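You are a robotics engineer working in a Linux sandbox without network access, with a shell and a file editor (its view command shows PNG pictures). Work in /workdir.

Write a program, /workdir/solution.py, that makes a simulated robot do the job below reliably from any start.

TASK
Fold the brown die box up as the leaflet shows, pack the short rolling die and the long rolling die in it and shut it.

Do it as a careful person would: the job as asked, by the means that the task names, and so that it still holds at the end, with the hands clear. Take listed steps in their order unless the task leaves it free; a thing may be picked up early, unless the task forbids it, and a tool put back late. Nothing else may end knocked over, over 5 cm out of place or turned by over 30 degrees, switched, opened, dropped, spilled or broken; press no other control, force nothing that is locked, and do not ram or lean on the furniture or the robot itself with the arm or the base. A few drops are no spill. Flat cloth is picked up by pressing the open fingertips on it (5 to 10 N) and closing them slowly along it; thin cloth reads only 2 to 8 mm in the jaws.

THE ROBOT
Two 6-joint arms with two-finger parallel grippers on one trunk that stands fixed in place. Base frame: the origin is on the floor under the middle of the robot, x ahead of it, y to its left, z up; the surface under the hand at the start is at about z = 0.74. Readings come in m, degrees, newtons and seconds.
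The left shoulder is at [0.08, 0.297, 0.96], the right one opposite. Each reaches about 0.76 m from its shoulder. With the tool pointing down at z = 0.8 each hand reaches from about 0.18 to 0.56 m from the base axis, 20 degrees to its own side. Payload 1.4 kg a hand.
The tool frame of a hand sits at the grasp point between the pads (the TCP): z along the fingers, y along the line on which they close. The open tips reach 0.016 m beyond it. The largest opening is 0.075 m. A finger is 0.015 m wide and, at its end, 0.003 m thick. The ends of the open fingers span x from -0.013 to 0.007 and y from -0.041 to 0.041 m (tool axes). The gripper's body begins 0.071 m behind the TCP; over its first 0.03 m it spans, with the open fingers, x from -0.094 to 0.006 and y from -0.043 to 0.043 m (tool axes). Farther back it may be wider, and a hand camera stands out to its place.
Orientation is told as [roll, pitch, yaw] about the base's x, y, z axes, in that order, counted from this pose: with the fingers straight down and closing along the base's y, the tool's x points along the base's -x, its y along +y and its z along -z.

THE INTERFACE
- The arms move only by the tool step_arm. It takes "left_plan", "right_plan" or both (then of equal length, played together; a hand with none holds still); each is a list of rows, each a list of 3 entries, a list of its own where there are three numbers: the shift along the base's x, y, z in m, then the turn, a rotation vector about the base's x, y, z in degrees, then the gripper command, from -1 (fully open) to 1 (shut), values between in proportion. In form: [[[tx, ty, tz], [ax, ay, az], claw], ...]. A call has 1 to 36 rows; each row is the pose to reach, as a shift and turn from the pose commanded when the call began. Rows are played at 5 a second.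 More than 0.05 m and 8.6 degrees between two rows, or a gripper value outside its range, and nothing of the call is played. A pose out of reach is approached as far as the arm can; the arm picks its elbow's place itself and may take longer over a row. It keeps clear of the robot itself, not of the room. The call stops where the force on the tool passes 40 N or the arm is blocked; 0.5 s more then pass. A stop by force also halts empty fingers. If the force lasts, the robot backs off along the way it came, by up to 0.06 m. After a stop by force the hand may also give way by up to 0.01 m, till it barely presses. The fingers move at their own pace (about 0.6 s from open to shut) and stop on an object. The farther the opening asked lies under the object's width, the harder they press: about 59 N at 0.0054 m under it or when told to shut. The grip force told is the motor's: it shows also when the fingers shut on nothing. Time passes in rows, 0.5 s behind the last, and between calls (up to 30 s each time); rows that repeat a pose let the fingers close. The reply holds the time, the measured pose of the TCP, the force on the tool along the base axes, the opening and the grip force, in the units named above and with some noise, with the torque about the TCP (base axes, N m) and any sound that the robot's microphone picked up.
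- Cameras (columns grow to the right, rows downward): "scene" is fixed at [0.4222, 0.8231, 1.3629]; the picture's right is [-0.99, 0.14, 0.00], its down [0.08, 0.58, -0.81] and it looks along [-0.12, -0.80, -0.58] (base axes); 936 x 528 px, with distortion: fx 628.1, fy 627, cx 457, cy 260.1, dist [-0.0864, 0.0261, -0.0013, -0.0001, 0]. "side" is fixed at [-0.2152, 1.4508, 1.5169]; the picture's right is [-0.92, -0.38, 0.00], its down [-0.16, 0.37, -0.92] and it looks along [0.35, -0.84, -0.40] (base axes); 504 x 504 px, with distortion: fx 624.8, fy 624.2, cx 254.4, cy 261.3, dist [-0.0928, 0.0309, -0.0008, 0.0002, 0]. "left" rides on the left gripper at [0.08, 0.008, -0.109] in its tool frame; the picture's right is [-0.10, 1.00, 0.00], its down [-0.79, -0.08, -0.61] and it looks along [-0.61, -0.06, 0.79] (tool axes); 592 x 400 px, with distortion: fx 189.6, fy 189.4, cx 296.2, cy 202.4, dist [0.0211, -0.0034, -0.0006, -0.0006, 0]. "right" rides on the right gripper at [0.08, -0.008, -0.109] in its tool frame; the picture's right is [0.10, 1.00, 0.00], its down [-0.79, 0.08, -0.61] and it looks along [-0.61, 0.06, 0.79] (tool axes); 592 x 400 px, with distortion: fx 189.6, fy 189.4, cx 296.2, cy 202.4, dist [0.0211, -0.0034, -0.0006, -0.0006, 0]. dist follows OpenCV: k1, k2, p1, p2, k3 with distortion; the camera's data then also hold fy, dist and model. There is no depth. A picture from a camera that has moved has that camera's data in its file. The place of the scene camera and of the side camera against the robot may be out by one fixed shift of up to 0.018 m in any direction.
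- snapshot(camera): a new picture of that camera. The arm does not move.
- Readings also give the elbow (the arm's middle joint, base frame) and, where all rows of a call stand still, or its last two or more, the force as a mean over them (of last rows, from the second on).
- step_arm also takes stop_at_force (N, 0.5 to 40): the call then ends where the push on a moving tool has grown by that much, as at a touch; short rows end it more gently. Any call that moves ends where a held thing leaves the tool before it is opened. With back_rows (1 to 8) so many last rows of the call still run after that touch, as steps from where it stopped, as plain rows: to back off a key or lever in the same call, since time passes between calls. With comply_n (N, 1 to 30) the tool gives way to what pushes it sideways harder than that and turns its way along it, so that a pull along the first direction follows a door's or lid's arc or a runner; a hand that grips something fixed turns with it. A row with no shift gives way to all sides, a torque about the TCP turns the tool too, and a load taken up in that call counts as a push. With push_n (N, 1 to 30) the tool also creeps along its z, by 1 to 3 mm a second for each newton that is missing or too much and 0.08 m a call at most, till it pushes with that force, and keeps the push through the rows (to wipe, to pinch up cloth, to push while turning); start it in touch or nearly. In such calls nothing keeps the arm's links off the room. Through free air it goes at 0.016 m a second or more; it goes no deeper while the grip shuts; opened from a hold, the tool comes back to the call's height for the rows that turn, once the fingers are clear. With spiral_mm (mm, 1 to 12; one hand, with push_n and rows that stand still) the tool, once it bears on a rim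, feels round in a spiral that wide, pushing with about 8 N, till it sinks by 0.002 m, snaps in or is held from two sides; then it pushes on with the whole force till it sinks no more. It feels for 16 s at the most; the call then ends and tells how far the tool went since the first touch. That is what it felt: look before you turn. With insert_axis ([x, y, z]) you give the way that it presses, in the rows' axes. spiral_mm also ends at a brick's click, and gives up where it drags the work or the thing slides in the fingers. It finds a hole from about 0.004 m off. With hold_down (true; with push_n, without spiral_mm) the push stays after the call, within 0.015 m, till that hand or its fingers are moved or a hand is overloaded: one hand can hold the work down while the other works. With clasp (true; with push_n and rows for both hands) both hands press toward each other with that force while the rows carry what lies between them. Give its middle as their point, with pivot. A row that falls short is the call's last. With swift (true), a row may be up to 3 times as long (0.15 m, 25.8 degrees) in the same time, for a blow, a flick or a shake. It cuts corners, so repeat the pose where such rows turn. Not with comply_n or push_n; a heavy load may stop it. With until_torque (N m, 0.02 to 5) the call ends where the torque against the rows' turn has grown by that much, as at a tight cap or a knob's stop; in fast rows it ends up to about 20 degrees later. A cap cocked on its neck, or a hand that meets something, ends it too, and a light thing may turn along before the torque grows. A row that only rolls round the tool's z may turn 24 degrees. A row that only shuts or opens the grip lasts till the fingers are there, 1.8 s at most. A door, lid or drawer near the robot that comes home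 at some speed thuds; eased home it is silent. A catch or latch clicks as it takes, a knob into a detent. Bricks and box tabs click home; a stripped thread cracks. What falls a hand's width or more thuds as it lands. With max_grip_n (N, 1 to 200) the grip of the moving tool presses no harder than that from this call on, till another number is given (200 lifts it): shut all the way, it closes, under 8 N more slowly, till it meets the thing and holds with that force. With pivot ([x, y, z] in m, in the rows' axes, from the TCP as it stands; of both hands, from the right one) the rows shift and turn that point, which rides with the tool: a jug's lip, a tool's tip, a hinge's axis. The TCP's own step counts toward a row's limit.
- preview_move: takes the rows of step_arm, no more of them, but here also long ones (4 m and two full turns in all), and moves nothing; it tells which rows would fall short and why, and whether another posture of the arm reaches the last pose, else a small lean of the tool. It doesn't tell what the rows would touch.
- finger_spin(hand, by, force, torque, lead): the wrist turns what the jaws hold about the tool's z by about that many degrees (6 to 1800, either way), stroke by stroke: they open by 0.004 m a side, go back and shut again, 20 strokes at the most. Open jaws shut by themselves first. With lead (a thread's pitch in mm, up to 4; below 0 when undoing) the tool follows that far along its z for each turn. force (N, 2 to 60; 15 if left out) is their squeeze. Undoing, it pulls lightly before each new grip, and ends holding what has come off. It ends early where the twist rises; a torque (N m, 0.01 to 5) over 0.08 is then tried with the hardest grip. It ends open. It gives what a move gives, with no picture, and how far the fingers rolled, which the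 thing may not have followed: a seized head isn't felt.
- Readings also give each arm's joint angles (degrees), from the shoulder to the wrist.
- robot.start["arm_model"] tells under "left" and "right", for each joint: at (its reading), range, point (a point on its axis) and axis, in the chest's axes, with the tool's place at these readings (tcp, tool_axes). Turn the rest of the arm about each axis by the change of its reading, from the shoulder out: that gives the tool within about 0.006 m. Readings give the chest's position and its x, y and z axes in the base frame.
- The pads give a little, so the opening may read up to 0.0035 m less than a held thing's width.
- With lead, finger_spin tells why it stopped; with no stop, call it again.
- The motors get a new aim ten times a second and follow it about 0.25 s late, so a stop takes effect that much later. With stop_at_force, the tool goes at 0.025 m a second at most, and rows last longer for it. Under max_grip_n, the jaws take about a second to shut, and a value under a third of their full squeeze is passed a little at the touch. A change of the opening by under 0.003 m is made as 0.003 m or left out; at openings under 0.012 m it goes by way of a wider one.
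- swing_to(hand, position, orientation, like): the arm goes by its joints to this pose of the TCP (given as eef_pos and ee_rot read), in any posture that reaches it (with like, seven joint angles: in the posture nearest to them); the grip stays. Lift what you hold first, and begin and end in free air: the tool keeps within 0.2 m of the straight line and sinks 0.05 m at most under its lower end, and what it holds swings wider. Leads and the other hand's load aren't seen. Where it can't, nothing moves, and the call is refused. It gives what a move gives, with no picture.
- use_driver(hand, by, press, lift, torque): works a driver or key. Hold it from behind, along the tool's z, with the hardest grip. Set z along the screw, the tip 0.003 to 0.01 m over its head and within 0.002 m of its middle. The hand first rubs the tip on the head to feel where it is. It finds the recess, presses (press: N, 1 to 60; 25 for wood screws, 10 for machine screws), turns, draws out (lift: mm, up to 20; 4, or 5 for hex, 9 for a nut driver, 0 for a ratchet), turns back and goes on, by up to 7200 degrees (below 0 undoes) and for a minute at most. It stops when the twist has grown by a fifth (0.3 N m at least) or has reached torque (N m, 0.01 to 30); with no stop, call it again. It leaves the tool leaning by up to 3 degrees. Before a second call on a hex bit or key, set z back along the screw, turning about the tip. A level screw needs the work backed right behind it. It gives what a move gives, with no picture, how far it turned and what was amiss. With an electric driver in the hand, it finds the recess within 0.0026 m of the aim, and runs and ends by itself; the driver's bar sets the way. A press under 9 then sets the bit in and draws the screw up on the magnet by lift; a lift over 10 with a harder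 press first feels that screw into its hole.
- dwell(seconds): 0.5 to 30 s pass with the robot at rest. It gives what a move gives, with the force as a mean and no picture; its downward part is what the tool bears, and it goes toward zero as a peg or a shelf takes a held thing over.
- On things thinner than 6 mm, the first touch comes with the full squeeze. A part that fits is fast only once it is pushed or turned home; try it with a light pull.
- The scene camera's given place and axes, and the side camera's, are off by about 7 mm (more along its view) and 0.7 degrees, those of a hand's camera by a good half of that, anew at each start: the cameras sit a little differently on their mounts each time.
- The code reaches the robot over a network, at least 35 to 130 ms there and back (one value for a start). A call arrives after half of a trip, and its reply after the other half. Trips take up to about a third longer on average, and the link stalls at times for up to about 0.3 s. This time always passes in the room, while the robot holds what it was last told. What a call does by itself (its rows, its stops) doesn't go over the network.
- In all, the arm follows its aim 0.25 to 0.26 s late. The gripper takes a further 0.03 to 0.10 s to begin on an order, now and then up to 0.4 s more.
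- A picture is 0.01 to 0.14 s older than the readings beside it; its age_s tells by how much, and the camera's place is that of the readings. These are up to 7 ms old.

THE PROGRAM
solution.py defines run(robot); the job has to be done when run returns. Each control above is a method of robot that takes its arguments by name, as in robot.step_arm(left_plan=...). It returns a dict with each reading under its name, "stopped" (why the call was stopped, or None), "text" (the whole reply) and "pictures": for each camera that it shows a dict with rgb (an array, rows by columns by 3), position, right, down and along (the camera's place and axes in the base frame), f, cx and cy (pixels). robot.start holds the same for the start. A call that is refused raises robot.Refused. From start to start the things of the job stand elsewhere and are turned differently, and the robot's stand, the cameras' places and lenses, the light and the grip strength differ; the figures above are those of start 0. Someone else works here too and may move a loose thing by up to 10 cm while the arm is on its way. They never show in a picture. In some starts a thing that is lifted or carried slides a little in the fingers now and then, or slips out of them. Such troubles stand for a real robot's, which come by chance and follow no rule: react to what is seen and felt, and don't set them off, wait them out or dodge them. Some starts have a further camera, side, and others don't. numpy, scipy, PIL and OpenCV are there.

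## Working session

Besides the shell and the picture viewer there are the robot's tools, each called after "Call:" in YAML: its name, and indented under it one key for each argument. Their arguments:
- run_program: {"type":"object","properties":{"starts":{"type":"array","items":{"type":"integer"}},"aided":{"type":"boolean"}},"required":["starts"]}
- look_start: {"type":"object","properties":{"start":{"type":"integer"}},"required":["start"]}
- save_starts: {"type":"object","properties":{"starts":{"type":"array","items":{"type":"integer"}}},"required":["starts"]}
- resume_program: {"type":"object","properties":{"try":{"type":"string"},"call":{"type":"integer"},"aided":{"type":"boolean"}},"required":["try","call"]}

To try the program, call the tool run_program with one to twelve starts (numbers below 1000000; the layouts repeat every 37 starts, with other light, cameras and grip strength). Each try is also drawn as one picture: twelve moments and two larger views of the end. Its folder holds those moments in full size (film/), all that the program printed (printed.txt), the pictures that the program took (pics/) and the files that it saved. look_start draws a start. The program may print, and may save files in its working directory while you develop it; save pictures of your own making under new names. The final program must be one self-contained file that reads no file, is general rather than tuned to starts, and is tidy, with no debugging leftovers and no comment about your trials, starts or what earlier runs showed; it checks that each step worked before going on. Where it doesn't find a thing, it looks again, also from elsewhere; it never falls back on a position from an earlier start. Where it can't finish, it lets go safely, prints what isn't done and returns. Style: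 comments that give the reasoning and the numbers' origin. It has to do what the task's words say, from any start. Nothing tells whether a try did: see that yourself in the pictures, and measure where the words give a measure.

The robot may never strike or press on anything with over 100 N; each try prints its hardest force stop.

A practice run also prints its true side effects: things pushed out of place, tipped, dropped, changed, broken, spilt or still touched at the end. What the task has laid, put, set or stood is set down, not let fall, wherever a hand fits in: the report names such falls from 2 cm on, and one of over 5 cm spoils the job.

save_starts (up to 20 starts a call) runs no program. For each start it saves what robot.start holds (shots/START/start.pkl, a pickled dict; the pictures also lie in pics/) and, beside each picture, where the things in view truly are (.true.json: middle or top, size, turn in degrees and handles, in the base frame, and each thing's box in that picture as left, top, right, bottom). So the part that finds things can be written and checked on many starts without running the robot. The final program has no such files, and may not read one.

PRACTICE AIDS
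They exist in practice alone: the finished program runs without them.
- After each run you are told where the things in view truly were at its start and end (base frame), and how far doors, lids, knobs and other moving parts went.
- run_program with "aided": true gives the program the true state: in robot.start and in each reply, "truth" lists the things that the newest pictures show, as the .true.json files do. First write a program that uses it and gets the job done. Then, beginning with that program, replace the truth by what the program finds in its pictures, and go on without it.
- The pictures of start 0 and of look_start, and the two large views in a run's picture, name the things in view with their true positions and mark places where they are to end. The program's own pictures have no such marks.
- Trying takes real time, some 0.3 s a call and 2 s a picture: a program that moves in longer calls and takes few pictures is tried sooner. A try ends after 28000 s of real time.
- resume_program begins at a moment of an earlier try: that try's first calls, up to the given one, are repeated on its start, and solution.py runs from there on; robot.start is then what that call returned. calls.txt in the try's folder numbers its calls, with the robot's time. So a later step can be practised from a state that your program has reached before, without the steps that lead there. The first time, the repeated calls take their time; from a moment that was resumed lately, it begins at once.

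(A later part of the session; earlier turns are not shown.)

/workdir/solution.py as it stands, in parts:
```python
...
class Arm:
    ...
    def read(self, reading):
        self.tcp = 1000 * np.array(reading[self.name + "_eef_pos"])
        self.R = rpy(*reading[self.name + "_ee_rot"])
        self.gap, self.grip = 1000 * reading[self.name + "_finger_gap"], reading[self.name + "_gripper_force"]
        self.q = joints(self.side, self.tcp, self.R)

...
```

```bash
cd /workdir && cat src/20_shapes.py src/30_sight.py src/40_eyes.py
```

```text
# -------------------------------------------------------------------- shapes

# The blank, measured flat: u runs from the middle of the base toward the lid,
# v to the left of that. The card is 3 mm thick and folds about its mid-plane.
CARD = 3.0
HALF_U, HALF_V = 56.5, 76.5     # the base, from its middle to its creases
WALL = 53.2                     # height of the walls, and half the length of a side
Panel = namedtuple("Panel", "parent crease way outlines")


def both_halves(*points):
    return list(points) + [(u, -v) for u, v in points]


def panels():
    """Each panel: what it hangs on, a point of its crease, the way it points when flat, convex outlines."""
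    tabs = [[(u, s * v) for u in (-160, -168.5) for v in (26.5, 57.5)] for s in (1, -1)]
    wing = (114.5, 72), (118.6, 86.8), (130, 98.3), (145, 108.7), (163, 117.8), (186, 117.8), (204, 72)
    ear = (53.2, 79.5), (111.7, 79.5), (111.7, 118.4), (92, 127.7), (53.2, 127.8)
    table = {
        "base": Panel(None, None, None, [both_halves((-HALF_U, HALF_V), (HALF_U, HALF_V))]),
        "front": Panel("base", (-HALF_U, 0), (-1, 0), [both_halves((-HALF_U, 78), (-109.7, 78))]),
        "top": Panel("front", (-109.7, 0), (-1, 0), [both_halves((-109.7, 74.5), (-116.5, 74.5))]),
        "inner": Panel("top", (-116.5, 0), (-1, 0), [both_halves((-116.5, 74.5), (-165.6, 70.8))] + tabs),
        "back": Panel("base", (HALF_U, 0), (1, 0), [both_halves((HALF_U, 76), (109.7, 76))]),
        "lid": Panel("back", (109.7, 0), (1, 0), [both_halves((109.7, 72), (212.5, 72))]),
        "flap": Panel("lid", (212.5, 0), (1, 0), [both_halves((212.5, 68.5), (256, 56.8))])}
    for name, s in SIDE.items():
        table[name + " side"] = Panel("base", (0, s * HALF_V), (0, s),
                                      [[(u, s * v) for u in (-WALL, WALL) for v in (HALF_V, HALF_V + WALL)]])
        table[name + " wing"] = Panel("lid", (0, s * 72), (0, s), [[(u, s * v) for u, v in wing]])
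        for end, e in ("front", -1), ("back", 1):
            table["%s %s ear" % (name, end)] = Panel(name + " side", (e * WALL, 0), (e, 0),
                                                     [[(e * u, s * v) for u, v in ear]])
    return table


PANELS = panels()
SIDES = "left side", "right side"


class Thing:
    """Something that stands on the table; `state` holds x, y, yaw and whatever else shapes it."""

    def __init__(self, **state):
        self.state = state

    @property
    def frame(self):
        return Frame(self.state["x"], self.state["y"], self.state["yaw"])

    def but(self, changes):
        other = copy.copy(self)
        other.state = {**self.state, **changes}
        return other

    def at(self, frame):
        return self.but({"x": frame.p[0], "y": frame.p[1], "yaw": frame.yaw})


class Box(Thing):
    """The blank in any state of folding: its state also holds each crease's angle (0: flat)."""

    def __init__(self, x, y, yaw):
        super().__init__(x=x, y=y, yaw=yaw, **{name: 0.0 for name in PANELS if name != "base"})

    def poses(self):
        """For each panel the turn and shift that take its flat (u, v, 0) into the room."""
        frame = self.frame
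        poses = {"base": (frame.R, frame.world((0, 0, CARD / 2)))}
        for name, panel in list(PANELS.items())[1:]:
            R, t = poses[panel.parent]
            du, dv = panel.way
            folded = R @ (rot("x", dv * self.state[name]) if dv else rot("y", -du * self.state[name]))
            poses[name] = folded, t + (R - folded) @ vec(*panel.crease, 0)
        return poses

    SLABS = [(name, np.array([(u, v, w) for u, v in outline for w in (-CARD / 2, CARD / 2)]))
             for name, panel in PANELS.items() for outline in panel.outlines]

    def solids(self):
        poses = self.poses()
        return [corners @ poses[name][0].T + poses[name][1] for name, corners in self.SLABS]

    def grip(self, name, point, way, camera, gap=0.0):
        """An aim with a finger on either face of a panel. The point (u, v, w) and the way that the fingers point
        are those of the flat blank; `camera` is 1 for the hand's camera to the left of that way, else -1."""
        R, t = self.poses()[name]
        z, x = rot("z", way)[:, 0], camera * rot("z", way)[:, 1]
        return Pose(t, R).aim(point, np.array([x, np.cross(z, x), z]).T, gap)


class Die(Thing):
    WIDTH, HEIGHT = 28.0, 16.0

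    def __init__(self, x, y, yaw, length):
        super().__init__(x=x, y=y, yaw=yaw, length=length)

    def length(self):
        return self.state["length"]

    def solids(self):
        return [self.frame.world([(u * self.length() / 2, v * self.WIDTH / 2, w)
                                  for u in (-1, 1) for v in (-1, 1) for w in (0, self.HEIGHT)])]
# --------------------------------------------------------------------- sight

LEVELS = np.arange(256.0)
LIGHT = np.where(LEVELS < 11, LEVELS / 3295, ((LEVELS / 255 + 0.055) / 1.055) ** 2.4)   # of each level, by sRGB
GREEN = vec(-0.8, -0.35)    # the table's tint without a cast: the logarithms of its red and blue over its green


def balanced(rgb):
    """A camera's colour cast can make steel, or even the table, look like card. But it shifts all tints alike,
    and any picture holds much of two that lie a known step apart: the table's green and the robot's grey."""
    light = LIGHT[cv2.resize(rgb, None, fx=0.25, fy=0.25, interpolation=cv2.INTER_AREA)].reshape(-1, 3) + 1e-4
    tints, step = np.log(light[:, ::2] / light[:, 1:2]), 0.05
    bins = np.arange(-4, 4, step)
    counts = cv2.GaussianBlur(np.histogram2d(*tints.T, (bins, bins))[0], (0, 0), 1.5)
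    pairs = counts * np.roll(counts, np.round(GREEN / step).astype(int), (0, 1))
    peak = bins[list(np.unravel_index(pairs.argmax(), pairs.shape))] + step / 2
    table = np.median(np.vstack([peak, tints[abs(tints - peak).max(1) < 0.15]]), axis=0)
    r, g, b = (np.interp(LIGHT * gain, LIGHT, LEVELS)[rgb[..., i]]
               for i, gain in enumerate(np.insert(np.exp(GREEN - table), 1, 1)))
    # Where red was burnt out, blue still tells card from grey.
    r = np.maximum(r, (rgb[..., 0] > 250) * g * np.where(b < 0.79 * g, 1.17, 0.97))
    return np.dstack([r, g, b]).astype(np.float32)


class Picture:
    """One picture, sorted by colour into table, card and the rest."""

    def __init__(self, data):
        self.p = 1000 * np.array(data["position"])
        self.C = np.array([data["right"], data["down"], data["along"]]).T
        self.K = np.array([[data["f"], 0, data["cx"]], [0, data.get("fy", data["f"]), data["cy"]], [0, 0, 1]])
        self.dist = np.array(data.get("dist", np.zeros(5)), float)
        self.arm = self.q = self.plan = None
        rgb = balanced(np.ascontiguousarray(data["rgb"], np.uint8)) + 1
        self.light = cv2.GaussianBlur(rgb[..., 1], (0, 0), 0.5)
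        # Zero on card and on its dark cut edges alike, and linear, so that blur does not shift an edge.
        self.green = cv2.GaussianBlur(rgb[..., 1] - 0.87 * rgb[..., 0], (0, 0), 0.7)
        r, g, b = np.moveaxis(cv2.GaussianBlur(rgb, (0, 0), 0.9), 2, 0)
        hue, warmth = (g - r) / (g + r), (g - b) / (g + b)
        # The table's hue is about 0.2, that of grey things 0 and that of card -0.07; card lacks blue.
        self.table = ((hue > 0.1) & (warmth > -0.02) & (g > 30)).astype(np.float32)
        self.card = ((hue < -0.02) & (hue > -0.2) & (warmth > 0.07) & (warmth < 0.3) & (g > 40)).astype(np.float32)

    def place(self, pose):
        (self.p, self.C), self.plan = pose, None

    def project(self, points, pose=None):
        p, C = pose or (self.p, self.C)
        d = (points - p) @ C
        x, y = np.moveaxis(np.clip(d[..., :2] / np.maximum(d[..., 2:], 1e-3), -2.2, 2.2), -1, 0)
        k1, k2, p1, p2, _ = self.dist
        r2 = x * x + y * y
        k = 1 + r2 * (k1 + r2 * k2)
        return np.stack([x * k + 2 * p1 * x * y + p2 * (r2 + 2 * x * x),
                         y * k + 2 * p2 * x * y + p1 * (r2 + 2 * y * y)], -1) * self.K.diagonal()[:2] + self.K[:2, 2]

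    @staticmethod
    def sample(layer, pixels):
        return map_coordinates(layer, [pixels[..., 1], pixels[..., 0]], order=1, cval=0.0)

    def shadow(self, points):
        """Where the sight lines through these points meet the table."""
        drop = np.maximum(self.p[2] - points[..., 2:], 10)
        return self.p[:2] + (points[..., :2] - self.p[:2]) * (self.p[2] - TABLE) / drop

    def outline(self, thing, spacing=4.0):
        """Points where the thing should stand out against the table, as weights of its corners, and
        for each a direction along its edge that has the table on the right."""
        solids = thing.solids()
        corners = np.vstack(solids)
        flat = self.shadow(corners)
        starts = np.cumsum([0] + [len(s) for s in solids])
        rings = [a + cv2.convexHull(flat[a:b].astype(np.float32), returnPoints=False).ravel()
                 for a, b in zip(starts, starts[1:])]
        first, second = np.concatenate(rings), np.concatenate([np.roll(ring, -1) for ring in rings])
        along = flat[second] - flat[first]
        out = along[:, ::-1] * [1, -1] / (np.linalg.norm(along, axis=1)[:, None] + 1e-9)
        counts = (np.linalg.norm(corners[second] - corners[first], axis=1) / spacing - 0.7).astype(int)
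        edge = np.repeat(np.arange(len(first)), counts)
        t = np.concatenate([(np.arange(n) + 0.9) / (n + 0.8) for n in counts])
        weights = np.eye(len(corners))[first[edge]] * (1 - t)[:, None] + np.eye(len(corners))[second[edge]] * t[:, None]
        points, keep = weights @ corners, True
        for beyond in 0.3, 3, 6:
            probe = self.shadow(points) + beyond * out[edge]
            depth = probe @ out.T - (flat[first] * out).sum(1)
            keep &= np.maximum.reduceat(depth, np.cumsum([0] + [len(r) for r in rings[:-1]]), axis=1).min(1) > 0
        keep &= (points[:, 2] < self.p[2] - 30) & ((points - self.p) @ self.C[:, 2] > 40)
        return weights[keep], (corners[second] - corners[first])[edge][keep]

    def edges(self, thing, reach):
        """Look up to `reach` pixels across the outline for the step into green.
        Gives corner weights, edge normals and the edge's pixels."""
        weights, along = self.outline(thing)
        points = weights @ np.vstack(thing.solids())
        pixels = self.project(points)
        tangent = self.project(points + 0.01 * along) - pixels
        normal = tangent[:, ::-1] * [-1, 1] / (np.linalg.norm(tangent, axis=1)[:, None] + 1e-9)
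        offsets = np.arange(-reach - 1, reach + 1.1, 0.5)
        profile = self.sample(self.green, pixels[:, None] + offsets[:, None] * normal[:, None])
        slope = profile[:, 2:] - profile[:, :-2]
        i, k = np.arange(len(points)), slope[:, 1:-1].argmax(1) + 1
        a, b, c = slope[i, k - 1], slope[i, k], slope[i, k + 1]
        found = pixels + normal * (offsets[k + 1] + 0.25 * np.clip((a - c) / (a - 2 * b + c - 1e-9), -1, 1))[:, None]
        inside = ((pixels > 6) & (pixels < np.array(self.green.shape[::-1]) - 6)).all(1)
        good = inside & (b >= np.maximum(a, c)) & (b > 0.15 * self.sample(self.green, found + 3 * normal))
        good &= np.min([self.sample(self.table, found + d * normal) for d in (2.5, 4)], axis=0) > 0.7
        good &= np.max([self.sample(self.card, found - d * normal) for d in (2, 3.5, 5, 7)], axis=0) > 0.7
        return weights[good], normal[good], found[good]

    def spread_out(self, layer, height=0.0, unseen=0.0):
        """A layer of the picture as it falls on the grid at this height over the table."""
        grid = GRID + vec(0, 0, height)
        pixels = self.project(grid).astype(np.float32)
        pixels[(grid - self.p) @ self.C[:, 2] < 20] = -9
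        return cv2.remap(layer, pixels, None, cv2.INTER_LINEAR, borderValue=unseen)

    def from_above(self):
        """On the grid: 1 where card is seen, -1 where the table is, else 0."""
        if self.plan is None:
            self.plan = self.spread_out(self.card - self.table)
        return self.plan

    def stencil(self, thing):
        """The grid cells that the thing hides from this camera."""
        return cells(self.shadow(solid) for solid in thing.solids())

    def score(self, thing):
        return float(self.from_above()[self.stencil(thing) > 0].sum())

    def dies(self):
        """Oblongs of a die's size that are neither table nor card. A die's flanks mirror what it lies on,
        so it is its top that shows."""
        steel = self.spread_out(1 - self.card - self.table, Die.HEIGHT, 1) > 0.5
        steel = cv2.morphologyEx(steel.astype(np.uint8), cv2.MORPH_OPEN, disc(5))
        count, blobs, sizes, _ = cv2.connectedComponentsWithStats(steel)
        found = []
        for i in range(1, count):
            area = sizes[i, cv2.CC_STAT_AREA] * CELL ** 2
            if 1100 < area < 4200:
                points = GRID[blobs == i][:, :2]
                variances, axes = np.linalg.eigh(np.cov(points.T))
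                width, length = np.sqrt(12 * variances)
                if 22 < width < 45 and 52 < length < 105 and area > 0.93 * width * length:
                    found.append(Die(*points.mean(0), heading(axes[:, 1]), length))
        return found

    def tip_error(self):
        """Where the camera truly sits against the open fingertips, less where it is told to; None if unclear."""
        p, C = self.arm.mount
        tips, seen = vec((5, -39, 16), (5, 39, 16)), []    # the corners that the camera sees as their points
        across, down = np.arange(-14, 14, 0.25), np.arange(-14, 20, 0.25)
        for x, y in self.project(tips, (p, C)):
            patch = self.sample(self.light, np.stack(np.meshgrid(x + across, y + down), -1))
            finger, ground = np.percentile(patch[-24:], 15), np.percentile(patch[:48], 30)
            _, blobs = cv2.connectedComponents((patch < (finger + ground) / 2).astype(np.uint8))
            if ground < 1.5 * finger or not blobs[-1].any():
                return None
            mask = blobs == np.bincount(blobs[-1][blobs[-1] > 0]).argmax()
            top = np.argmax(mask.sum(1) >= 4)
            if not 0 < top < len(down) - 8:
                return None
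            seen.append((x + across[mask[top + 8]].mean(), y + down[top]))
        best = least_squares(lambda e: (self.project(tips, (p + e, C)) - seen).ravel(), np.zeros(3))
        return best.x if abs(best.fun).max() < 1.5 else None


CELL = 2.5
GRID = np.stack(np.broadcast_arrays(np.arange(-50, 1000, CELL), np.arange(-650, 750, CELL)[:, None], TABLE), -1)


def cells(outlines):
    """The grid cells inside any of these convex outlines."""
    mask = np.zeros(GRID.shape[:2], np.uint8)
    for outline in outlines:
        corners = np.clip((outline[:, :2] - GRID[0, 0, :2]) / CELL, -999, 999)
        cv2.fillConvexPoly(mask, cv2.convexHull((16 * corners).astype(np.int32)), 1, shift=4)
    return mask


def disc(radius):
    return cv2.getStructuringElement(cv2.MORPH_ELLIPSE, (2 * int(radius / CELL) + 1,) * 2)


def distance_from(mask):
    """A function that tells how far a point is from the nearest cell of the mask."""
    distances = CELL * cv2.distanceTransform((mask == 0).astype(np.uint8), cv2.DIST_L2, 5)
    return lambda p: float(Picture.sample(distances, (p[None, :2] - GRID[0, 0, :2]) / CELL)[0])


def search(pictures, box, yaws, reach):
    """The place within `reach` mm, and the turn, at which the box covers the most card and the least table."""
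    best, n = (-np.inf, box), int(reach / CELL)
    maps = [np.pad(picture.from_above(), n) for picture in pictures]
    for yaw in yaws:
        trial, scores = box.but({"yaw": yaw}), np.zeros((2 * n + 1,) * 2, np.float32)
        for picture, plan in zip(pictures, maps):
            mask = picture.stencil(trial).astype(np.float32)
            x, y, w, h = cv2.boundingRect(mask.astype(np.uint8))
            if w:
                window = plan[y:y + h + 2 * n, x:x + w + 2 * n]
                scores += cv2.matchTemplate(window, mask[y:y + h, x:x + w], cv2.TM_CCORR)
        _, score, _, (i, j) = cv2.minMaxLoc(scores)
        if score > best[0]:
            best = score, trial.but({"x": box.state["x"] + CELL * (i - n), "y": box.state["y"] + CELL * (j - n)})
    return best[1]


Fit = namedtuple("Fit", "thing points strays weight")
NOISE = 0.8     # pixels for each edge point: four times their scatter, since neighbours err together


def fit(pictures, thing, spread, slack, reaches=(10, 6, 4, 2, 2)):
    """Lay the thing's outline on the pictures' edges.

    spread: the entries of its state that may change, and by about how much. slack: how far each camera
    may be off (mm, degrees); the pictures' poses are corrected. The result holds the thing, the numbers
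    of edge points that fit and that do not, and the information matrix."""
    names, n = list(spread), len(spread)
    prior = np.r_[list(spread.values()), np.tile(np.repeat(slack, 3), len(pictures))]
    starts = [(picture.p, picture.C) for picture in pictures]

    def unpack(x):
        return (thing.but({name: thing.state[name] + e for name, e in zip(names, x)}),
                [displaced(start, e) for start, e in zip(starts, x[n:].reshape(-1, 6))])

    def misses(x):
        trial, poses = unpack(x)
        corners = np.vstack(trial.solids())
        return np.concatenate([((picture.project(weights @ corners, pose) - found) * normal).sum(1)
                               for picture, pose, (weights, normal, found) in zip(pictures, poses, edges)])

    x = np.zeros(len(prior))
    for reach in reaches:
        edges = [picture.edges(unpack(x)[0], reach) for picture in pictures]
        miss = misses(x)
        J = np.stack([(misses(x + 1e-3 * e) - miss) * 1e3 for e in np.eye(len(x))], 1)
        step, weight = 0, np.ones(len(miss))
        for _ in range(6):
            H = J.T * weight @ J / NOISE ** 2 + np.diag(prior ** -2.0)
            step = -np.linalg.solve(H, J.T * weight @ miss / NOISE ** 2 + x / prior ** 2)
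            weight = 1 / (1 + (4 * (miss + J @ step) / reach) ** 2)
        x = x + step
        for picture, pose in zip(pictures, unpack(x)[1]):
            picture.place(pose)
    close = abs(misses(x)) < 0.9
    return Fit(unpack(x)[0], close.sum(), (~close).sum(), H)


FOCUS = 150.0   # a camera's error is told for the point this far ahead of it: about where the fingertips are


def displaced(pose, error):
    p, C = pose
    turned = turn(error[3:]) @ C
    return p + error[:3] + FOCUS * (C - turned)[:, 2], turned


def displacement(pose, other):
    return np.r_[other[0] - pose[0] + FOCUS * (other[1] - pose[1])[:, 2], rotvec(other[1] @ pose[1].T)]
# ---------------------------------------------------------------------- eyes

Sighting = namedtuple("Sighting", "arm q pose weight place")


class Eyes:
    """Takes pictures, and uses the flat blank as a target to learn how the arms and cameras truly sit."""

    def __init__(self, robot):
        self.robot = robot
        self.scene = np.zeros(6)    # the scene camera's error
        self.told = Picture(robot.link.start["pictures"]["scene"])
        self.told = self.told.p, self.told.C
        self.sightings = []         # camera poses in the blank's frame
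        self.places = []            # where the blank lay for them: x, y, yaw

    def take(self, arm=None):
        """A picture from this arm's camera, else from the scene camera."""
        name = arm.name if arm else "scene"
        picture = Picture(self.robot.link.snapshot(camera=name)["pictures"][name])
        if arm:
            R = picture.C @ arm.mount[1].T
            picture.arm, picture.q = arm, arm.settled(joints(arm.side, picture.p - R @ arm.mount[0], R))
            arm.nudge = np.zeros(3)
            arm.renew()
        picture.place(self.pose(arm, picture.q))
        return picture

    def pose(self, arm, q):
        return arm.camera(q) if arm else displaced(self.told, self.scene)

    def sight(self, picture, blank):
        """Note the camera's pose against the flat blank; False if the blank is not clearly seen."""
        arm = picture.arm
        error = picture.tip_error() if arm and arm.gap > OPEN - 1 else None
        if error is not None:
            arm.tip_errors.append(error)
        seen = search([picture], blank, blank.state["yaw"] + np.arange(-8, 9, 4), 70)
        result = fit([picture], seen, {}, (15, 4), (16, 10, 6, 4, 3, 2, 2))
        if result.points < 90 or result.strays > 0.18 * result.points:
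            return False
        frame = seen.frame
        back = np.kron(np.eye(2), frame.R)
        self.sightings.append(Sighting(arm, picture.q, (frame.local(picture.p), frame.R.T @ picture.C),
                                       back.T @ result.weight @ back, len(self.places) - 1))
        return True

    def calibrate(self):
        """Find the joint zeros, shifts and skews that explain all sightings; gives the blank's last place."""
        arms = self.robot.arms
        whiten = []
        for s in self.sightings:
            # Besides the picture's own doubt, a hand is about 1.2 mm and 0.2 degrees off from pose to pose.
            scatter = np.repeat((1.2, 0.2) if s.arm else (0.2, 0.02), 3)
            whiten.append(np.linalg.inv(np.linalg.cholesky(np.linalg.inv(s.weight) + np.diag(scatter ** 2))))

        def misses(x):
            self.scene, self.places = x[24:30], list(x[30:].reshape(-1, 3))
            out = [self.scene / np.repeat((12, 0.7), 3)]
            for arm, e in zip(arms, x[:24].reshape(2, 12)):
                arm.zero, arm.shift, arm.skew, arm.nudge = e[:6], e[6:9], e[9:], np.zeros(3)
                # The errors in the sizes that the robot's description gives: degrees in the wrist, yet only
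                # some millimetres at the hand.
                home = joints(arm.side, vec(350, 250 * arm.side, 900), rpy())
                out += [arm.zero / vec(1, 1, 1, 2.5, 2.5, 2.5), arm.skew / 0.4,
                        (chain(arm.side, home + arm.zero)[2] + arm.shift - chain(arm.side, home)[2]) / 5]
            for s, W in zip(self.sightings, whiten):
                frame, (p, C) = Frame(*self.places[s.place]), self.pose(s.arm, s.q)
                out.append(W @ displacement(s.pose, (frame.local(p), frame.R.T @ C)))
            return np.concatenate(out)

        x = np.concatenate([np.r_[arm.zero, arm.shift, arm.skew] for arm in arms] + [self.scene] + self.places)
        best = least_squares(misses, x + 1e-3, loss="soft_l1", f_scale=2, x_scale="jac", ftol=1e-4)
        misses(best.x)
        for arm in arms:
            arm.renew()
        return Box(*self.places[-1])
```

```bash
cd /workdir && ls runs | tail -50 | tr '\n' ' ' && python3 mk.py fails=3 055_start53 16 && cat src/dev.py && cat lg.sh
```

```text
053_start21 053_start24 053_start3 053_start31 053_start4 053_start5 053_start6 053_start7 053_start8 054_start0 054_start1 054_start10 054_start12 054_start13 054_start15 054_start24 054_start31 054_start5 054_start6 054_start8 054_start9 055_start53 055_start54 055_start55 055_start56 055_start57 055_start59 055_start60 055_start64 055_start67 055_start70 055_start71 055_start73 057_start54 058_start57 059_start57 060_start57 061_start54 062_start100 062_start101 062_start102 062_start103 062_start104 062_start105 062_start106 062_start107 062_start108 062_start109 062_start110 062_start111 /workdir/runs/055_start53 call 290 fold_flap:21 snapshot
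# ---- development layer
import pickle,sys,re,time,zlib,builtins
LOG=open('log.txt','w')
def log(*a): builtins.print(*[np.round(x,1).tolist() if isinstance(x,(np.ndarray,float)) else x for x in a],file=LOG,flush=True)
def print(*a): log('!!',*a); builtins.print(*a)
SH={'left side':'Ls','right side':'Rs','left front ear':'Lf','right front ear':'Rf','left back ear':'Lb','right back ear':'Rb','front wall':'F','wall top':'T','inner wall':'I','back wall':'B','lid':'Lid','left lid wing':'Lw','right lid wing':'Rw','lid flap':'Fl'}
MINE={k.replace('lid ','').replace(' wall','').replace('wall ',''):v for k,v in SH.items()}
def dump(job):
    P=lambda a: tuple(a) if isinstance(a,Aim) else a
    return pickle.dumps(dict(arms=[{k:P(v) for k,v in a.__dict__.items()} for a in job.arms],scene=job.eyes.scene,box=job.box and job.box.state,
        holder=job.holder and job.holder.name,dies=[d.state for d in job.dies],free=None if job.free is None else zlib.compress(job.free.tobytes()),
        place=job.place and (*job.place.p[:2],job.place.yaw),sightings=[(s.arm and s.arm.name,*s[1:]) for s in job.eyes.sightings],places=job.eyes.places,extra={k:v for k,v in job.__dict__.items() if k in('heard',)}))
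def caller():
    f=sys._getframe(2); names=[]
    while f:
        if f.f_code.co_name not in('call','send','play','<lambda>','move','wait','take','<listcomp>','strive','work','go','run','traced','timed','<module>','look','locate','approach','step','wrapped'): names.append(f.f_code.co_name+':'+str(f.f_lineno-f.f_code.co_firstlineno))
        if f.f_code.co_name=='work': break
        f=f.f_back
    return names[0] if names else '?'
class Link:
    """logs every call"""
    def __init__(s,r): s.r=r; s.start=r.start; s.n=0; s.th={}; s.job=None; s.step=None; s.prev={}; s.note(r.start); s.Refused=r.Refused; s.out=open('rec.pkl','wb'); s.dry=type(r).__name__=='Fake'; s.last=None
    def note(s,r):
        for t in r.get('truth',[]): s.th[t['name']]=t
        s.fresh={t['name'] for t in r.get('truth',[])}
    def ang(s,k): return s.th['brown die box '+{v:k for k,v in SH.items()}[k]]['now']
    def box(s):
        b=s.th['brown die box']; return Box(b['centre'][0]*1000,b['centre'][1]*1000,b['yaw']+90).but({m:s.ang(v) for m,v in MINE.items() if 'brown die box '+{v:k for k,v in SH.items()}[v] in s.th})
    def state(s,full=False):
        if 'brown die box' not in s.th: return ''
        b=s.th['brown die box']; now={v:(round(s.ang(v)),) for k,v in SH.items() if 'brown die box '+k in s.th}
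        now['@']=(*np.round(np.array(b['centre'])*1000-[0,0,741]),wrap(b['yaw']+90),b['tilt'])
        for k in('short','long'):
            d=s.th.get(k+' rolling die')
            if d: now[k]=(*np.round(np.array(d['centre'])*1000-[0,0,748]),(d['yaw']+90)%180-90,d['tilt'])
        ch={k:v for k,v in now.items() if full or abs(np.array(v)-s.prev.get(k,0)).max()>1.6}; s.prev.update(ch)
        return ' '.join(k+'='+','.join('%d'%round(x) for x in v) for k,v in ch.items())
    def errors(s,B):
        if 'brown die box' not in s.th: return ' '.join('%s=%.0f'%(MINE.get(k,k),v) for k,v in B.state.items() if abs(v)>3)
        T=s.box().state; return ' '.join('%s%+.0f'%(MINE.get(k,k),wrap(B.state[k]-T[k])) for k in B.state if abs(wrap(B.state[k]-T[k]))>(2.5 if k in('x','y','yaw') else 4.5))
    def flush(s):
        if s.last: s.last['job']=dump(s.job); s.last['step']=s.step; pickle.dump(s.last,s.out); s.out.flush(); s.last=None
    def __getattr__(s,name):
        def call(**k):
            s.flush(); tag=caller()
            r=getattr(s.r,name)(**k); s.n+=1; s.note(r); b=s.job
            e=dict(n=s.n,name=name,tag=tag,th=dict(s.th),fresh=s.fresh,r={k:v for k,v in r.items() if k not in('pictures','text','truth')})
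            if name=='snapshot': e['cam']=k['camera']; e['pic']={**r['pictures'][k['camera']],'rgb':None}
            elif name!='preview_move':
                o=[]
                for a in b.arms:
                    a.read(r)
                    if a.name+'_plan' in k:
                        d=np.round(a.where().p-a.aim.p)
                        if abs(d).max()>3.5 and len(k[a.name+'_plan'])<36: o.append('%s%d,%d,%d'%(a.name[0],*d))
                        if .7<a.gap<72 and abs(a.gap-a.aim.gap)>1.5 and len(k[a.name+'_plan'])<36: o.append('g%.1f'%a.gap)
                x=[l.replace('; the commanded pose is now the measured one','').replace('stopped in ','')[:130] for l in r['text'].split('\n') if l and not re.match('(left|right)(_| joints)|chest|t:|truth|stops so',l)]
                log(s.n,tag,*o,s.state(),*x)
            s.last=e
            return r
        return call
def setup(robot):
    global STATE
    L=Link(robot)
    if STATE: STATE=STATE[0][1] if L.dry else min(STATE,key=lambda s:abs(s[0]-np.r_[robot.start['t']/1000,robot.start['left_eef_pos'],robot.start['right_eef_pos']]).sum())[1]
    if STATE: L.start={**robot.start,'pictures':pickle.loads(STATE)[3]}
    for p in L.start['pictures'].values(): p.setdefault('rgb',np.zeros((9,9,3),np.uint8))
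    j=L.job=Job(L); first=0
    if STATE:
        L.n,th,d,_,first=pickle.loads(STATE); L.th={**th,**L.th}; d=pickle.loads(d); A={a.name:a for a in j.arms}
        for a,e in zip(j.arms,d['arms']): a.__dict__.update({k:v for k,v in e.items() if k not in('rest','lookout')}); a.aim=Aim(*a.aim); a.command=Aim(*a.command) if len(a.command)==4 else Aim(*a.command,a.aim.gap,np.zeros(3))
        j.eyes.scene=d['scene']; j.box=Box(0,0,0).but(d['box']); j.holder=A.get(d['holder']); j.dies=[Die(0,0,0,0).but(v) for v in d['dies']]
        j.free=np.frombuffer(zlib.decompress(d['free']),np.uint8).reshape(GRID.shape[:2]); j.place=Frame(*d['place']); j.eyes.places=d['places']; j.eyes.sightings=[Sighting(A.get(s[0]),*s[1:]) for s in d['sightings']]; j.__dict__.update(d['extra'])
    else: pickle.dump({c:{k:v for k,v in p.items() if k!='rgb'} for c,p in robot.start['pictures'].items()},open('cams.pkl','wb'))
    return L,j,first
_play=Robot.play
def play(s,rows,**k): s.link.flush(); _play(s,rows,**k)
Robot.play=play
_fit=fit; FITS=[]
def fit(*a,**k): r=_fit(*a,**k); FITS.append(r); return r
_look=Handling.locate
def look(s,a,bent,loose):
    n=len(FITS)
    try: return _look(s,a,bent,loose)
    finally:
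        f=max([f for f in FITS[n:] if f.points>=FITS[n].points],key=lambda f:f.points-2*f.strays,default=None)
        if f: log('   look %d/%d'%(f.points,f.strays)+''.join('*%d/%d'%(g.points,g.strays) for g in FITS[n:] if len(FITS)-n>2),s.link.errors(s.box),*[x.name[0]+str(x.nudge.round().astype(int).tolist()).replace(' ','') for x in a if abs(x.nudge).max()>2])
Handling.locate=look
_survey=Preparing.survey
def survey(s,views):
    n=len(FITS)
    try: return _survey(s,views)
    finally: log('   survey',*['%d/%d'%(f.points,f.strays) for f in FITS[n:]],s.link.errors(s.box),*[len(a.tip_errors) for a in s.arms])
Preparing.survey=survey
_follow=Preparing.follow
def follow(s,die,arm):
    r=_follow(s,die,arm); log('   die',die_error(s.link,die)); return r
Preparing.follow=follow
def die_error(L,die):
    T=[t for n,t in L.th.items() if 'rolling' in n]
    if not T: return die.frame.p[:2].round().tolist()
    t=min(T,key=lambda t:np.linalg.norm(np.array(t['centre'][:2])*1000-die.frame.p[:2]))
    return '%s %+d,%+d %+d L%d'%(t['name'][:5],*(die.frame.p[:2]-np.array(t['centre'][:2])*1000).round(),(die.state['yaw']-t['yaw']+90)%180-90,die.state['length'])
class Stop(Exception): pass
def run(robot):
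    L,j,first=setup(robot); fails=[0]
    if L.dry: robot.patch(globals(),L,j)
    def wrapped(i,what,f):
        def step():
            L.step=i; L.flush(); L.step=None; log('#',i,what,'t=%d'%j.reply['t'])
            try: f()
            except Trouble as e:
                fails[0]+=1
                if fails[0]>FAILS: log('!! STOP',e); L.snapshot(camera='scene'); raise Stop(e)
                raise
            if i==0: log('   dies',*[die_error(L,d) for d in j.dies],'place',j.place.p[:2],j.place.yaw)
        return what,step
    try:
        u=j.work([wrapped(i,*s) for i,s in enumerate(j.steps())][first:LAST+1]); L.step=None if u else LAST+1; log('END',u,L.state(True))
    except Stop: pass
    finally: L.flush()
SPLIT={}; SNAP={}
_send=Robot.send
def send(s,poses,options):
    tag=caller_of(); n=SPLIT.get(tag,SPLIT.get(tag.split(':')[0],36))
    r=_send(s,{a:r[:n] for a,r in poses.items()},options)
    if n<36:
        log('      at',*[(a.name[0],s.bench.local(a.where().p).round().astype(int).tolist(),round(a.gap)) for a in poses])
        for c in SNAP.get(tag,()): s.link.snapshot(camera=c)
    return r
def caller_of(): return caller()
Robot.send=send

_curl=Folding.curl_front
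def curl(s): _curl(s); log('   curled',s.link.state(True)[20:70]); s.link.snapshot(camera='right'); s.link.snapshot(camera='scene')
Folding.curl_front=curl
sed -n "/${2:-curled}/,\$p" runs/$1/log.txt | cut -c1-160 | awk '/^ +tips/{sub(/^ +/,""); printf "   %s", $0; next}{printf "\n%s", $0}' | grep -v "travel:2 $\|rest:4 $"; echo
```

Call:
resume_program:
  try: "055_start53"
  call: 290
  aided: true

```text
start 53: the program ran to its end; ended at 919 s after 101 calls; force stops 0; side effects: none; picture: runs/063_start53/film.png
truly, at the start (base frame, m): brown die box middle [0.42, 0.025, 0.741], turned -70.0 degrees; short rolling die middle [0.386, 0.296, 0.748], turned 36.0 degrees; brown die box inside top [0.421, 0.025, 0.743], turned -70.0 degrees; long rolling die middle [0.433, -0.21, 0.748], turned 154.0 degrees; brown die box left front ear middle [0.306, 0.093, 0.741], turned to -0.0 degrees (shut 90.0, open 0.0); brown die box left side middle [0.384, 0.122, 0.741], turned to -0.0 degrees (shut 90.0, open 0.0); brown die box right front ear middle [0.378, -0.1, 0.741], turned to -0.0 degrees (shut 90.0, open 0.0); brown die box front wall middle [0.341, -0.004, 0.741], turned to -0.0 degrees (shut 90.0, open 0.0); brown die box wall top middle [0.313, -0.014, 0.741], turned to -0.0 degrees (shut 90.0, open 0.0); brown die box left back ear middle [0.461, 0.15, 0.741], turned to 0.0 degrees (shut 90.0, open 0.0); brown die box inner wall middle [0.286, -0.025, 0.741], turned to -0.0 degrees (shut 90.0, open 0.0); brown die box right side middle [0.455, -0.072, 0.741], turned to -0.0 degrees (shut 90.0, open 0.0); brown die box back wall middle [0.498, 0.054, 0.741], turned to -0.0 degrees (shut 90.0, open 0.0); brown die box left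 lid wing middle [0.542, 0.167, 0.741], turned to 0.0 degrees (shut 90.0, open 0.0); brown die box right back ear middle [0.533, -0.043, 0.741], turned to 0.0 degrees (shut 90.0, open 0.0); brown die box lid middle [0.571, 0.081, 0.741], turned to -0.0 degrees (shut 90.0, open 0.0)
truly, at the end (base frame, m): brown die box middle [0.386, 0.0, 0.741], turned -2.0 degrees; short rolling die middle [0.401, 0.024, 0.751], turned -2.0 degrees; brown die box inside top [0.386, 0.002, 0.743], turned -2.0 degrees; long rolling die middle [0.395, -0.013, 0.751], turned -179.0 degrees; brown die box wall top middle [0.385, -0.054, 0.795], turned to 82.7 degrees (shut 90.0, open 0.0); brown die box left back ear middle [0.34, 0.055, 0.768], turned to 89.5 degrees (shut 90.0, open 0.0); brown die box left front ear middle [0.337, -0.052, 0.768], turned to 89.6 degrees (shut 90.0, open 0.0); brown die box front wall middle [0.384, -0.057, 0.768], turned to 89.5 degrees (shut 90.0, open 0.0); brown die box back wall middle [0.388, 0.058, 0.768], turned to 87.7 degrees (shut 90.0, open 0.0); brown die box inner wall middle [0.385, -0.05, 0.769], turned to 96.4 degrees (shut 90.0, open 0.0); brown die box lid flap middle [0.385, -0.045, 0.77], turned to 86.3 degrees (shut 90.0, open 0.0); brown die box right front ear middle [0.432, -0.055, 0.768], turned to 89.6 degrees (shut 90.0, open 0.0); brown die box right back ear middle [0.435, 0.052, 0.768], turned to 89.5 degrees (shut 90.0, open 0.0); brown die box left lid wing middle [0.314, 0.007, 0.774], turned to 89.6 degrees (shut 90.0, open 0.0); brown die box lid middle [0.386, 0.007, 0.793], turned to 93.5 degrees (shut 90.0, open 0.0); brown die box left side middle [0.309, 0.002, 0.768], turned to 89.5 degrees (shut 90.0, open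 0.0)
truly, parts that move: brown die box left front ear turns from 90 (shut) to 0 (open) degrees: -0 at the start, -9.9 to 151 on the way, 89.6 at the end; brown die box left side turns from 90 (shut) to 0 (open) degrees: -0 at the start, -0 to 139.4 on the way, 89.5 at the end; brown die box right front ear turns from 90 (shut) to 0 (open) degrees: -0 at the start, -9.6 to 152.4 on the way, 89.6 at the end; brown die box front wall turns from 90 (shut) to 0 (open) degrees: -0 at the start, -0.1 to 90.5 on the way, 89.5 at the end; brown die box wall top turns from 90 (shut) to 0 (open) degrees: -0 at the start, -0 to 112.5 on the way, 82.7 at the end; brown die box left back ear turns from 90 (shut) to 0 (open) degrees: 0 at the start, -9.8 to 152.5 on the way, 89.5 at the end; brown die box inner wall turns from 90 (shut) to 0 (open) degrees: -0 at the start, -5.6 to 110.3 on the way, 96.4 at the end; brown die box right side turns from 90 (shut) to 0 (open) degrees: -0 at the start, -0 to 139.3 on the way, 89.3 at the end
```

```bash
cd /workdir && cut -c1-170 runs/063_start53/log.txt
```

```text
# 16 stand the lid up t=716
291 carry:5 g8.5 Ls=90 Rs=89 Lf=90 Rf=90 Lb=90 Rb=89 F=90 T=82 I=98 B=43 Lw=90 Rw=91 Fl=65 @=387,1,0,95,0 short=340,437,0,1,0 long=346,-415,0,1,0
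292 travel:2 B=26
   look 150/0*150/0*150/0*148/0 y-6 Rw-9
295 raise_back:10 l-4,-1,-2 g8.5 @=387,-1,6,96,6
296 raise_back:17 l11,4,9 B=39 @=392,-11,4,94,4
297 raise_back:18 l2,1,7 r-4,-5,-2 g8.6 B=90 @=388,-1,0,95,0
298 raise_back:20 Rb=91
299 raise_back:21 r-3,-4,-2 g8.6 Rb=89 B=47
300 travel:2 
   look 300/8*215/10*242/12*300/8 y-4 Rw-9 l[0,0,3]
# 17 pack the short die t=750
303 carry:5 r0,-4,-1 g8.5 @=404,16,1,139,0
304 release:7 r-5,-5,-6 
305 travel:2 
306 travel:2 
   die short +0,+1 +0 L62
308 travel:2 
309 clamp:3 g27.6 short=340,435,0,1,0
310 pick:25 g27.6 short=343,436,29,1,1
311 travel:2 g27.6 short=489,160,31,49,1
312 travel:2 l-4,0,-5 g27.6 short=400,38,76,48,2
   look 244/14*244/14*245/27*245/26 Rw-9
315 pack:27 g27.6 short=399,43,10,50,1
316 lay:3 g27.6 Rb=87 short=397,45,4,50,1
317 lay:4 g27.9 B=45
318 lay:5 @=403,19,0,141,0
319 lay:6 
320 travel:2 
# 18 pack the long die t=788
322 travel:2 
323 travel:2 
   look 166/21 x+3 Rw-9
326 clamp:3 g8.5 @=402,21,0,141,0
327 clamp_front:8 g8.5 
328 carry:5 g8.5 @=384,5,0,91,0 short=400,26,3,0,0
329 release:7 
330 travel:2 
   die long  -5,-2 +0 L78
332 travel:2 
333 clamp:3 g27.6 
334 pick:25 r-1,0,-4 g27.6 long=349,-416,30,1,0
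335 travel:2 r-2,1,-4 g27.6 long=403,-120,29,0,1
336 travel:2 r-2,-2,-4 g27.6 long=401,-18,77,0,2
   look 150/10*150/10*165/20*162/23 x+3 Rw-9
339 pack:27 g27.6 long=397,-11,11,1,1
340 lay:3 r-4,-1,-2 g27.6 long=394,-14,3,1,1
341 lay:4 r-4,-1,-2 g28.0 
342 lay:5 @=386,2,0,89,0 short=401,26,3,-2,0 long=395,-11,3,2,0
343 lay:6 
344 travel:2 
# 19 shut the lid t=837
346 travel:2 
   look 212/25*181/27*212/25*207/30*207/31 x+3 Rw-9 r[0,0,2]
349 travel:2 
350 travel:2 
351 tuck_flap:16 I=96
352 tuck_flap:17 l-4,-4,3 B=78 Lid=3
353 tuck_flap:18 l-1,1,-5 Rb=90 B=90 Lid=31
354 tuck_flap:19 l-1,2,-5 Lid=43
355 tuck_flap:21 l-1,2,-5 Lid=56
356 tuck_flap:21 l-1,2,-5 
357 tuck_flap:21 l-1,2,-5 
358 tuck_flap:22 
359 tuck_flap:25 
360 tuck_flap:28 r0,2,-7 Fl=84
361 tuck_flap:28 r0,2,-7 
362 tuck_flap:28 r0,2,-7 
363 tuck_flap:28 r-1,0,-5 Fl=92
364 tuck_flap:28 r-1,0,-5 
365 tuck_flap:28 r-1,0,-5 
366 tuck_flap:28 Fl=100
367 tuck_flap:28 
368 tuck_flap:28 
369 tuck_flap:28 Fl=107
370 tuck_flap:28 
371 tuck_flap:28 r-2,0,-4 Lid=54 Fl=112
372 tuck_flap:30 l0,-1,6 @=386,0,0,88,0 short=401,24,3,-2,0 long=395,-13,3,1,0
373 tuck_flap:30 l0,-1,7 
374 tuck_flap:30 l0,-3,5 Lid=57 Fl=116
375 tuck_flap:30 l0,-3,5 Lid=63 Fl=118
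376 tuck_flap:30 l0,-4,4 
377 tuck_flap:30 l0,-4,1 Lid=69 Fl=114
378 tuck_flap:30 B=87 Lid=76 Fl=111
379 tuck_flap:33 Lid=80 Fl=95
380 shut:18 l-1,0,-6 Lid=91 Fl=88
381 shut:18 l-2,0,-6 
382 shut:18 l-2,1,-6 
383 shut:18 Lid=93
384 shut:19 Fl=86
385 shut:20 
386 shut:21 
387 travel:2 
   look 502/9*464/4*466/4*502/9 Lid-8 Rw-8 r[0,0,3]
# 20 clear the hands t=915
391 travel:2 
END [] Ls=90 Rs=89 Lf=90 Rf=90 Lb=90 Rb=90 F=90 T=83 I=96 B=88 Lid=94 Lw=90 Rw=90 Fl=86 @=386,0,0,88,0 short=401,24,3,-2,0 long=395,-13,3,1,0
```

View /workdir/runs/063_start53/film.png

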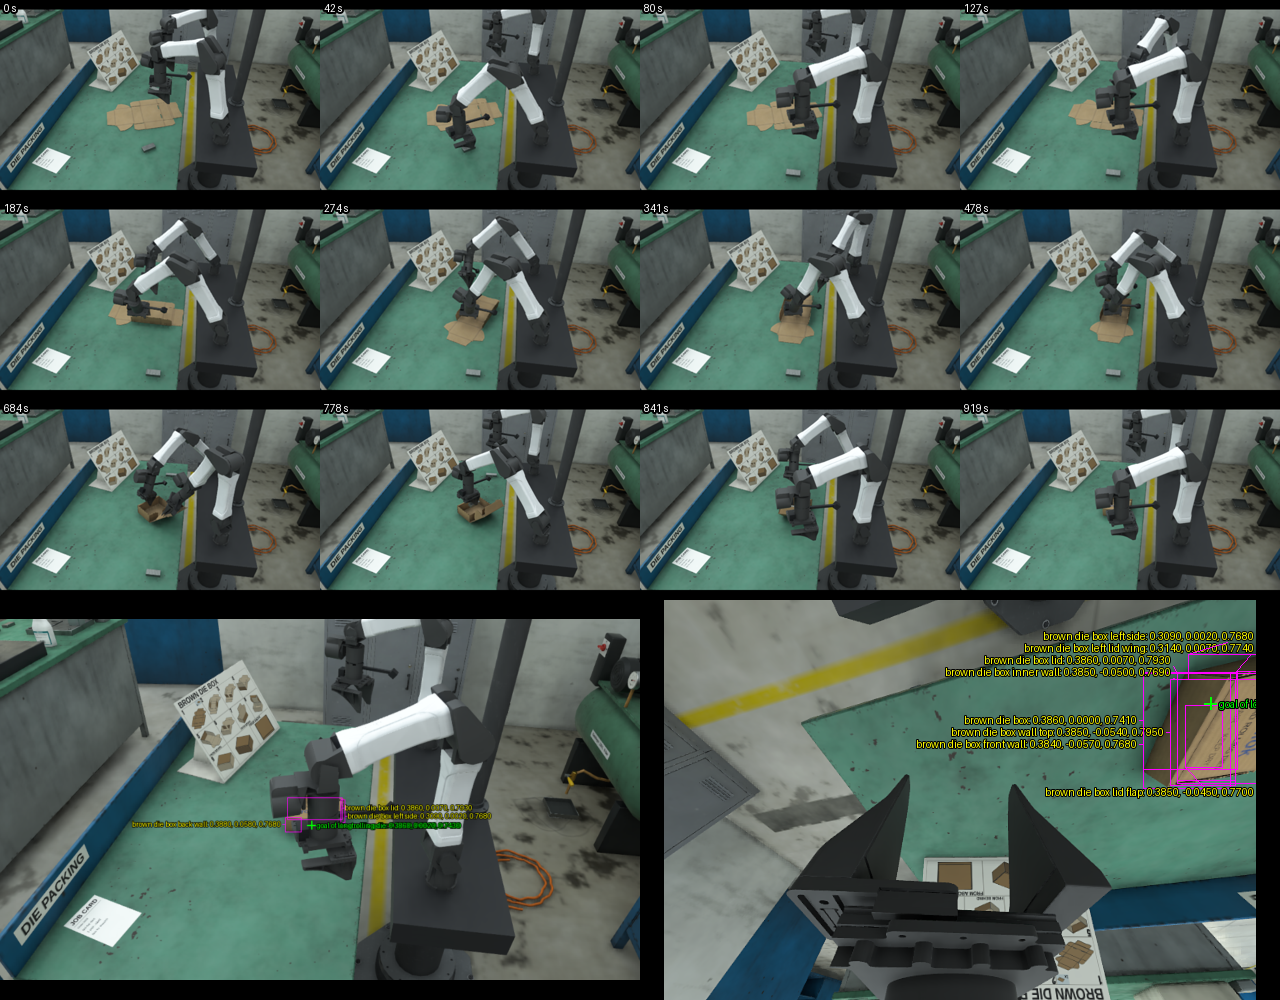

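```bash
cd /workdir && python3 mk.py final && cp solution.py old/final_b.py && python3 -c "import ast;ast.parse(open('solution.py').read())" && awk 'length>120' solution.py; wc solution.py
```

```text
 1852 12130 94541 solution.py
```

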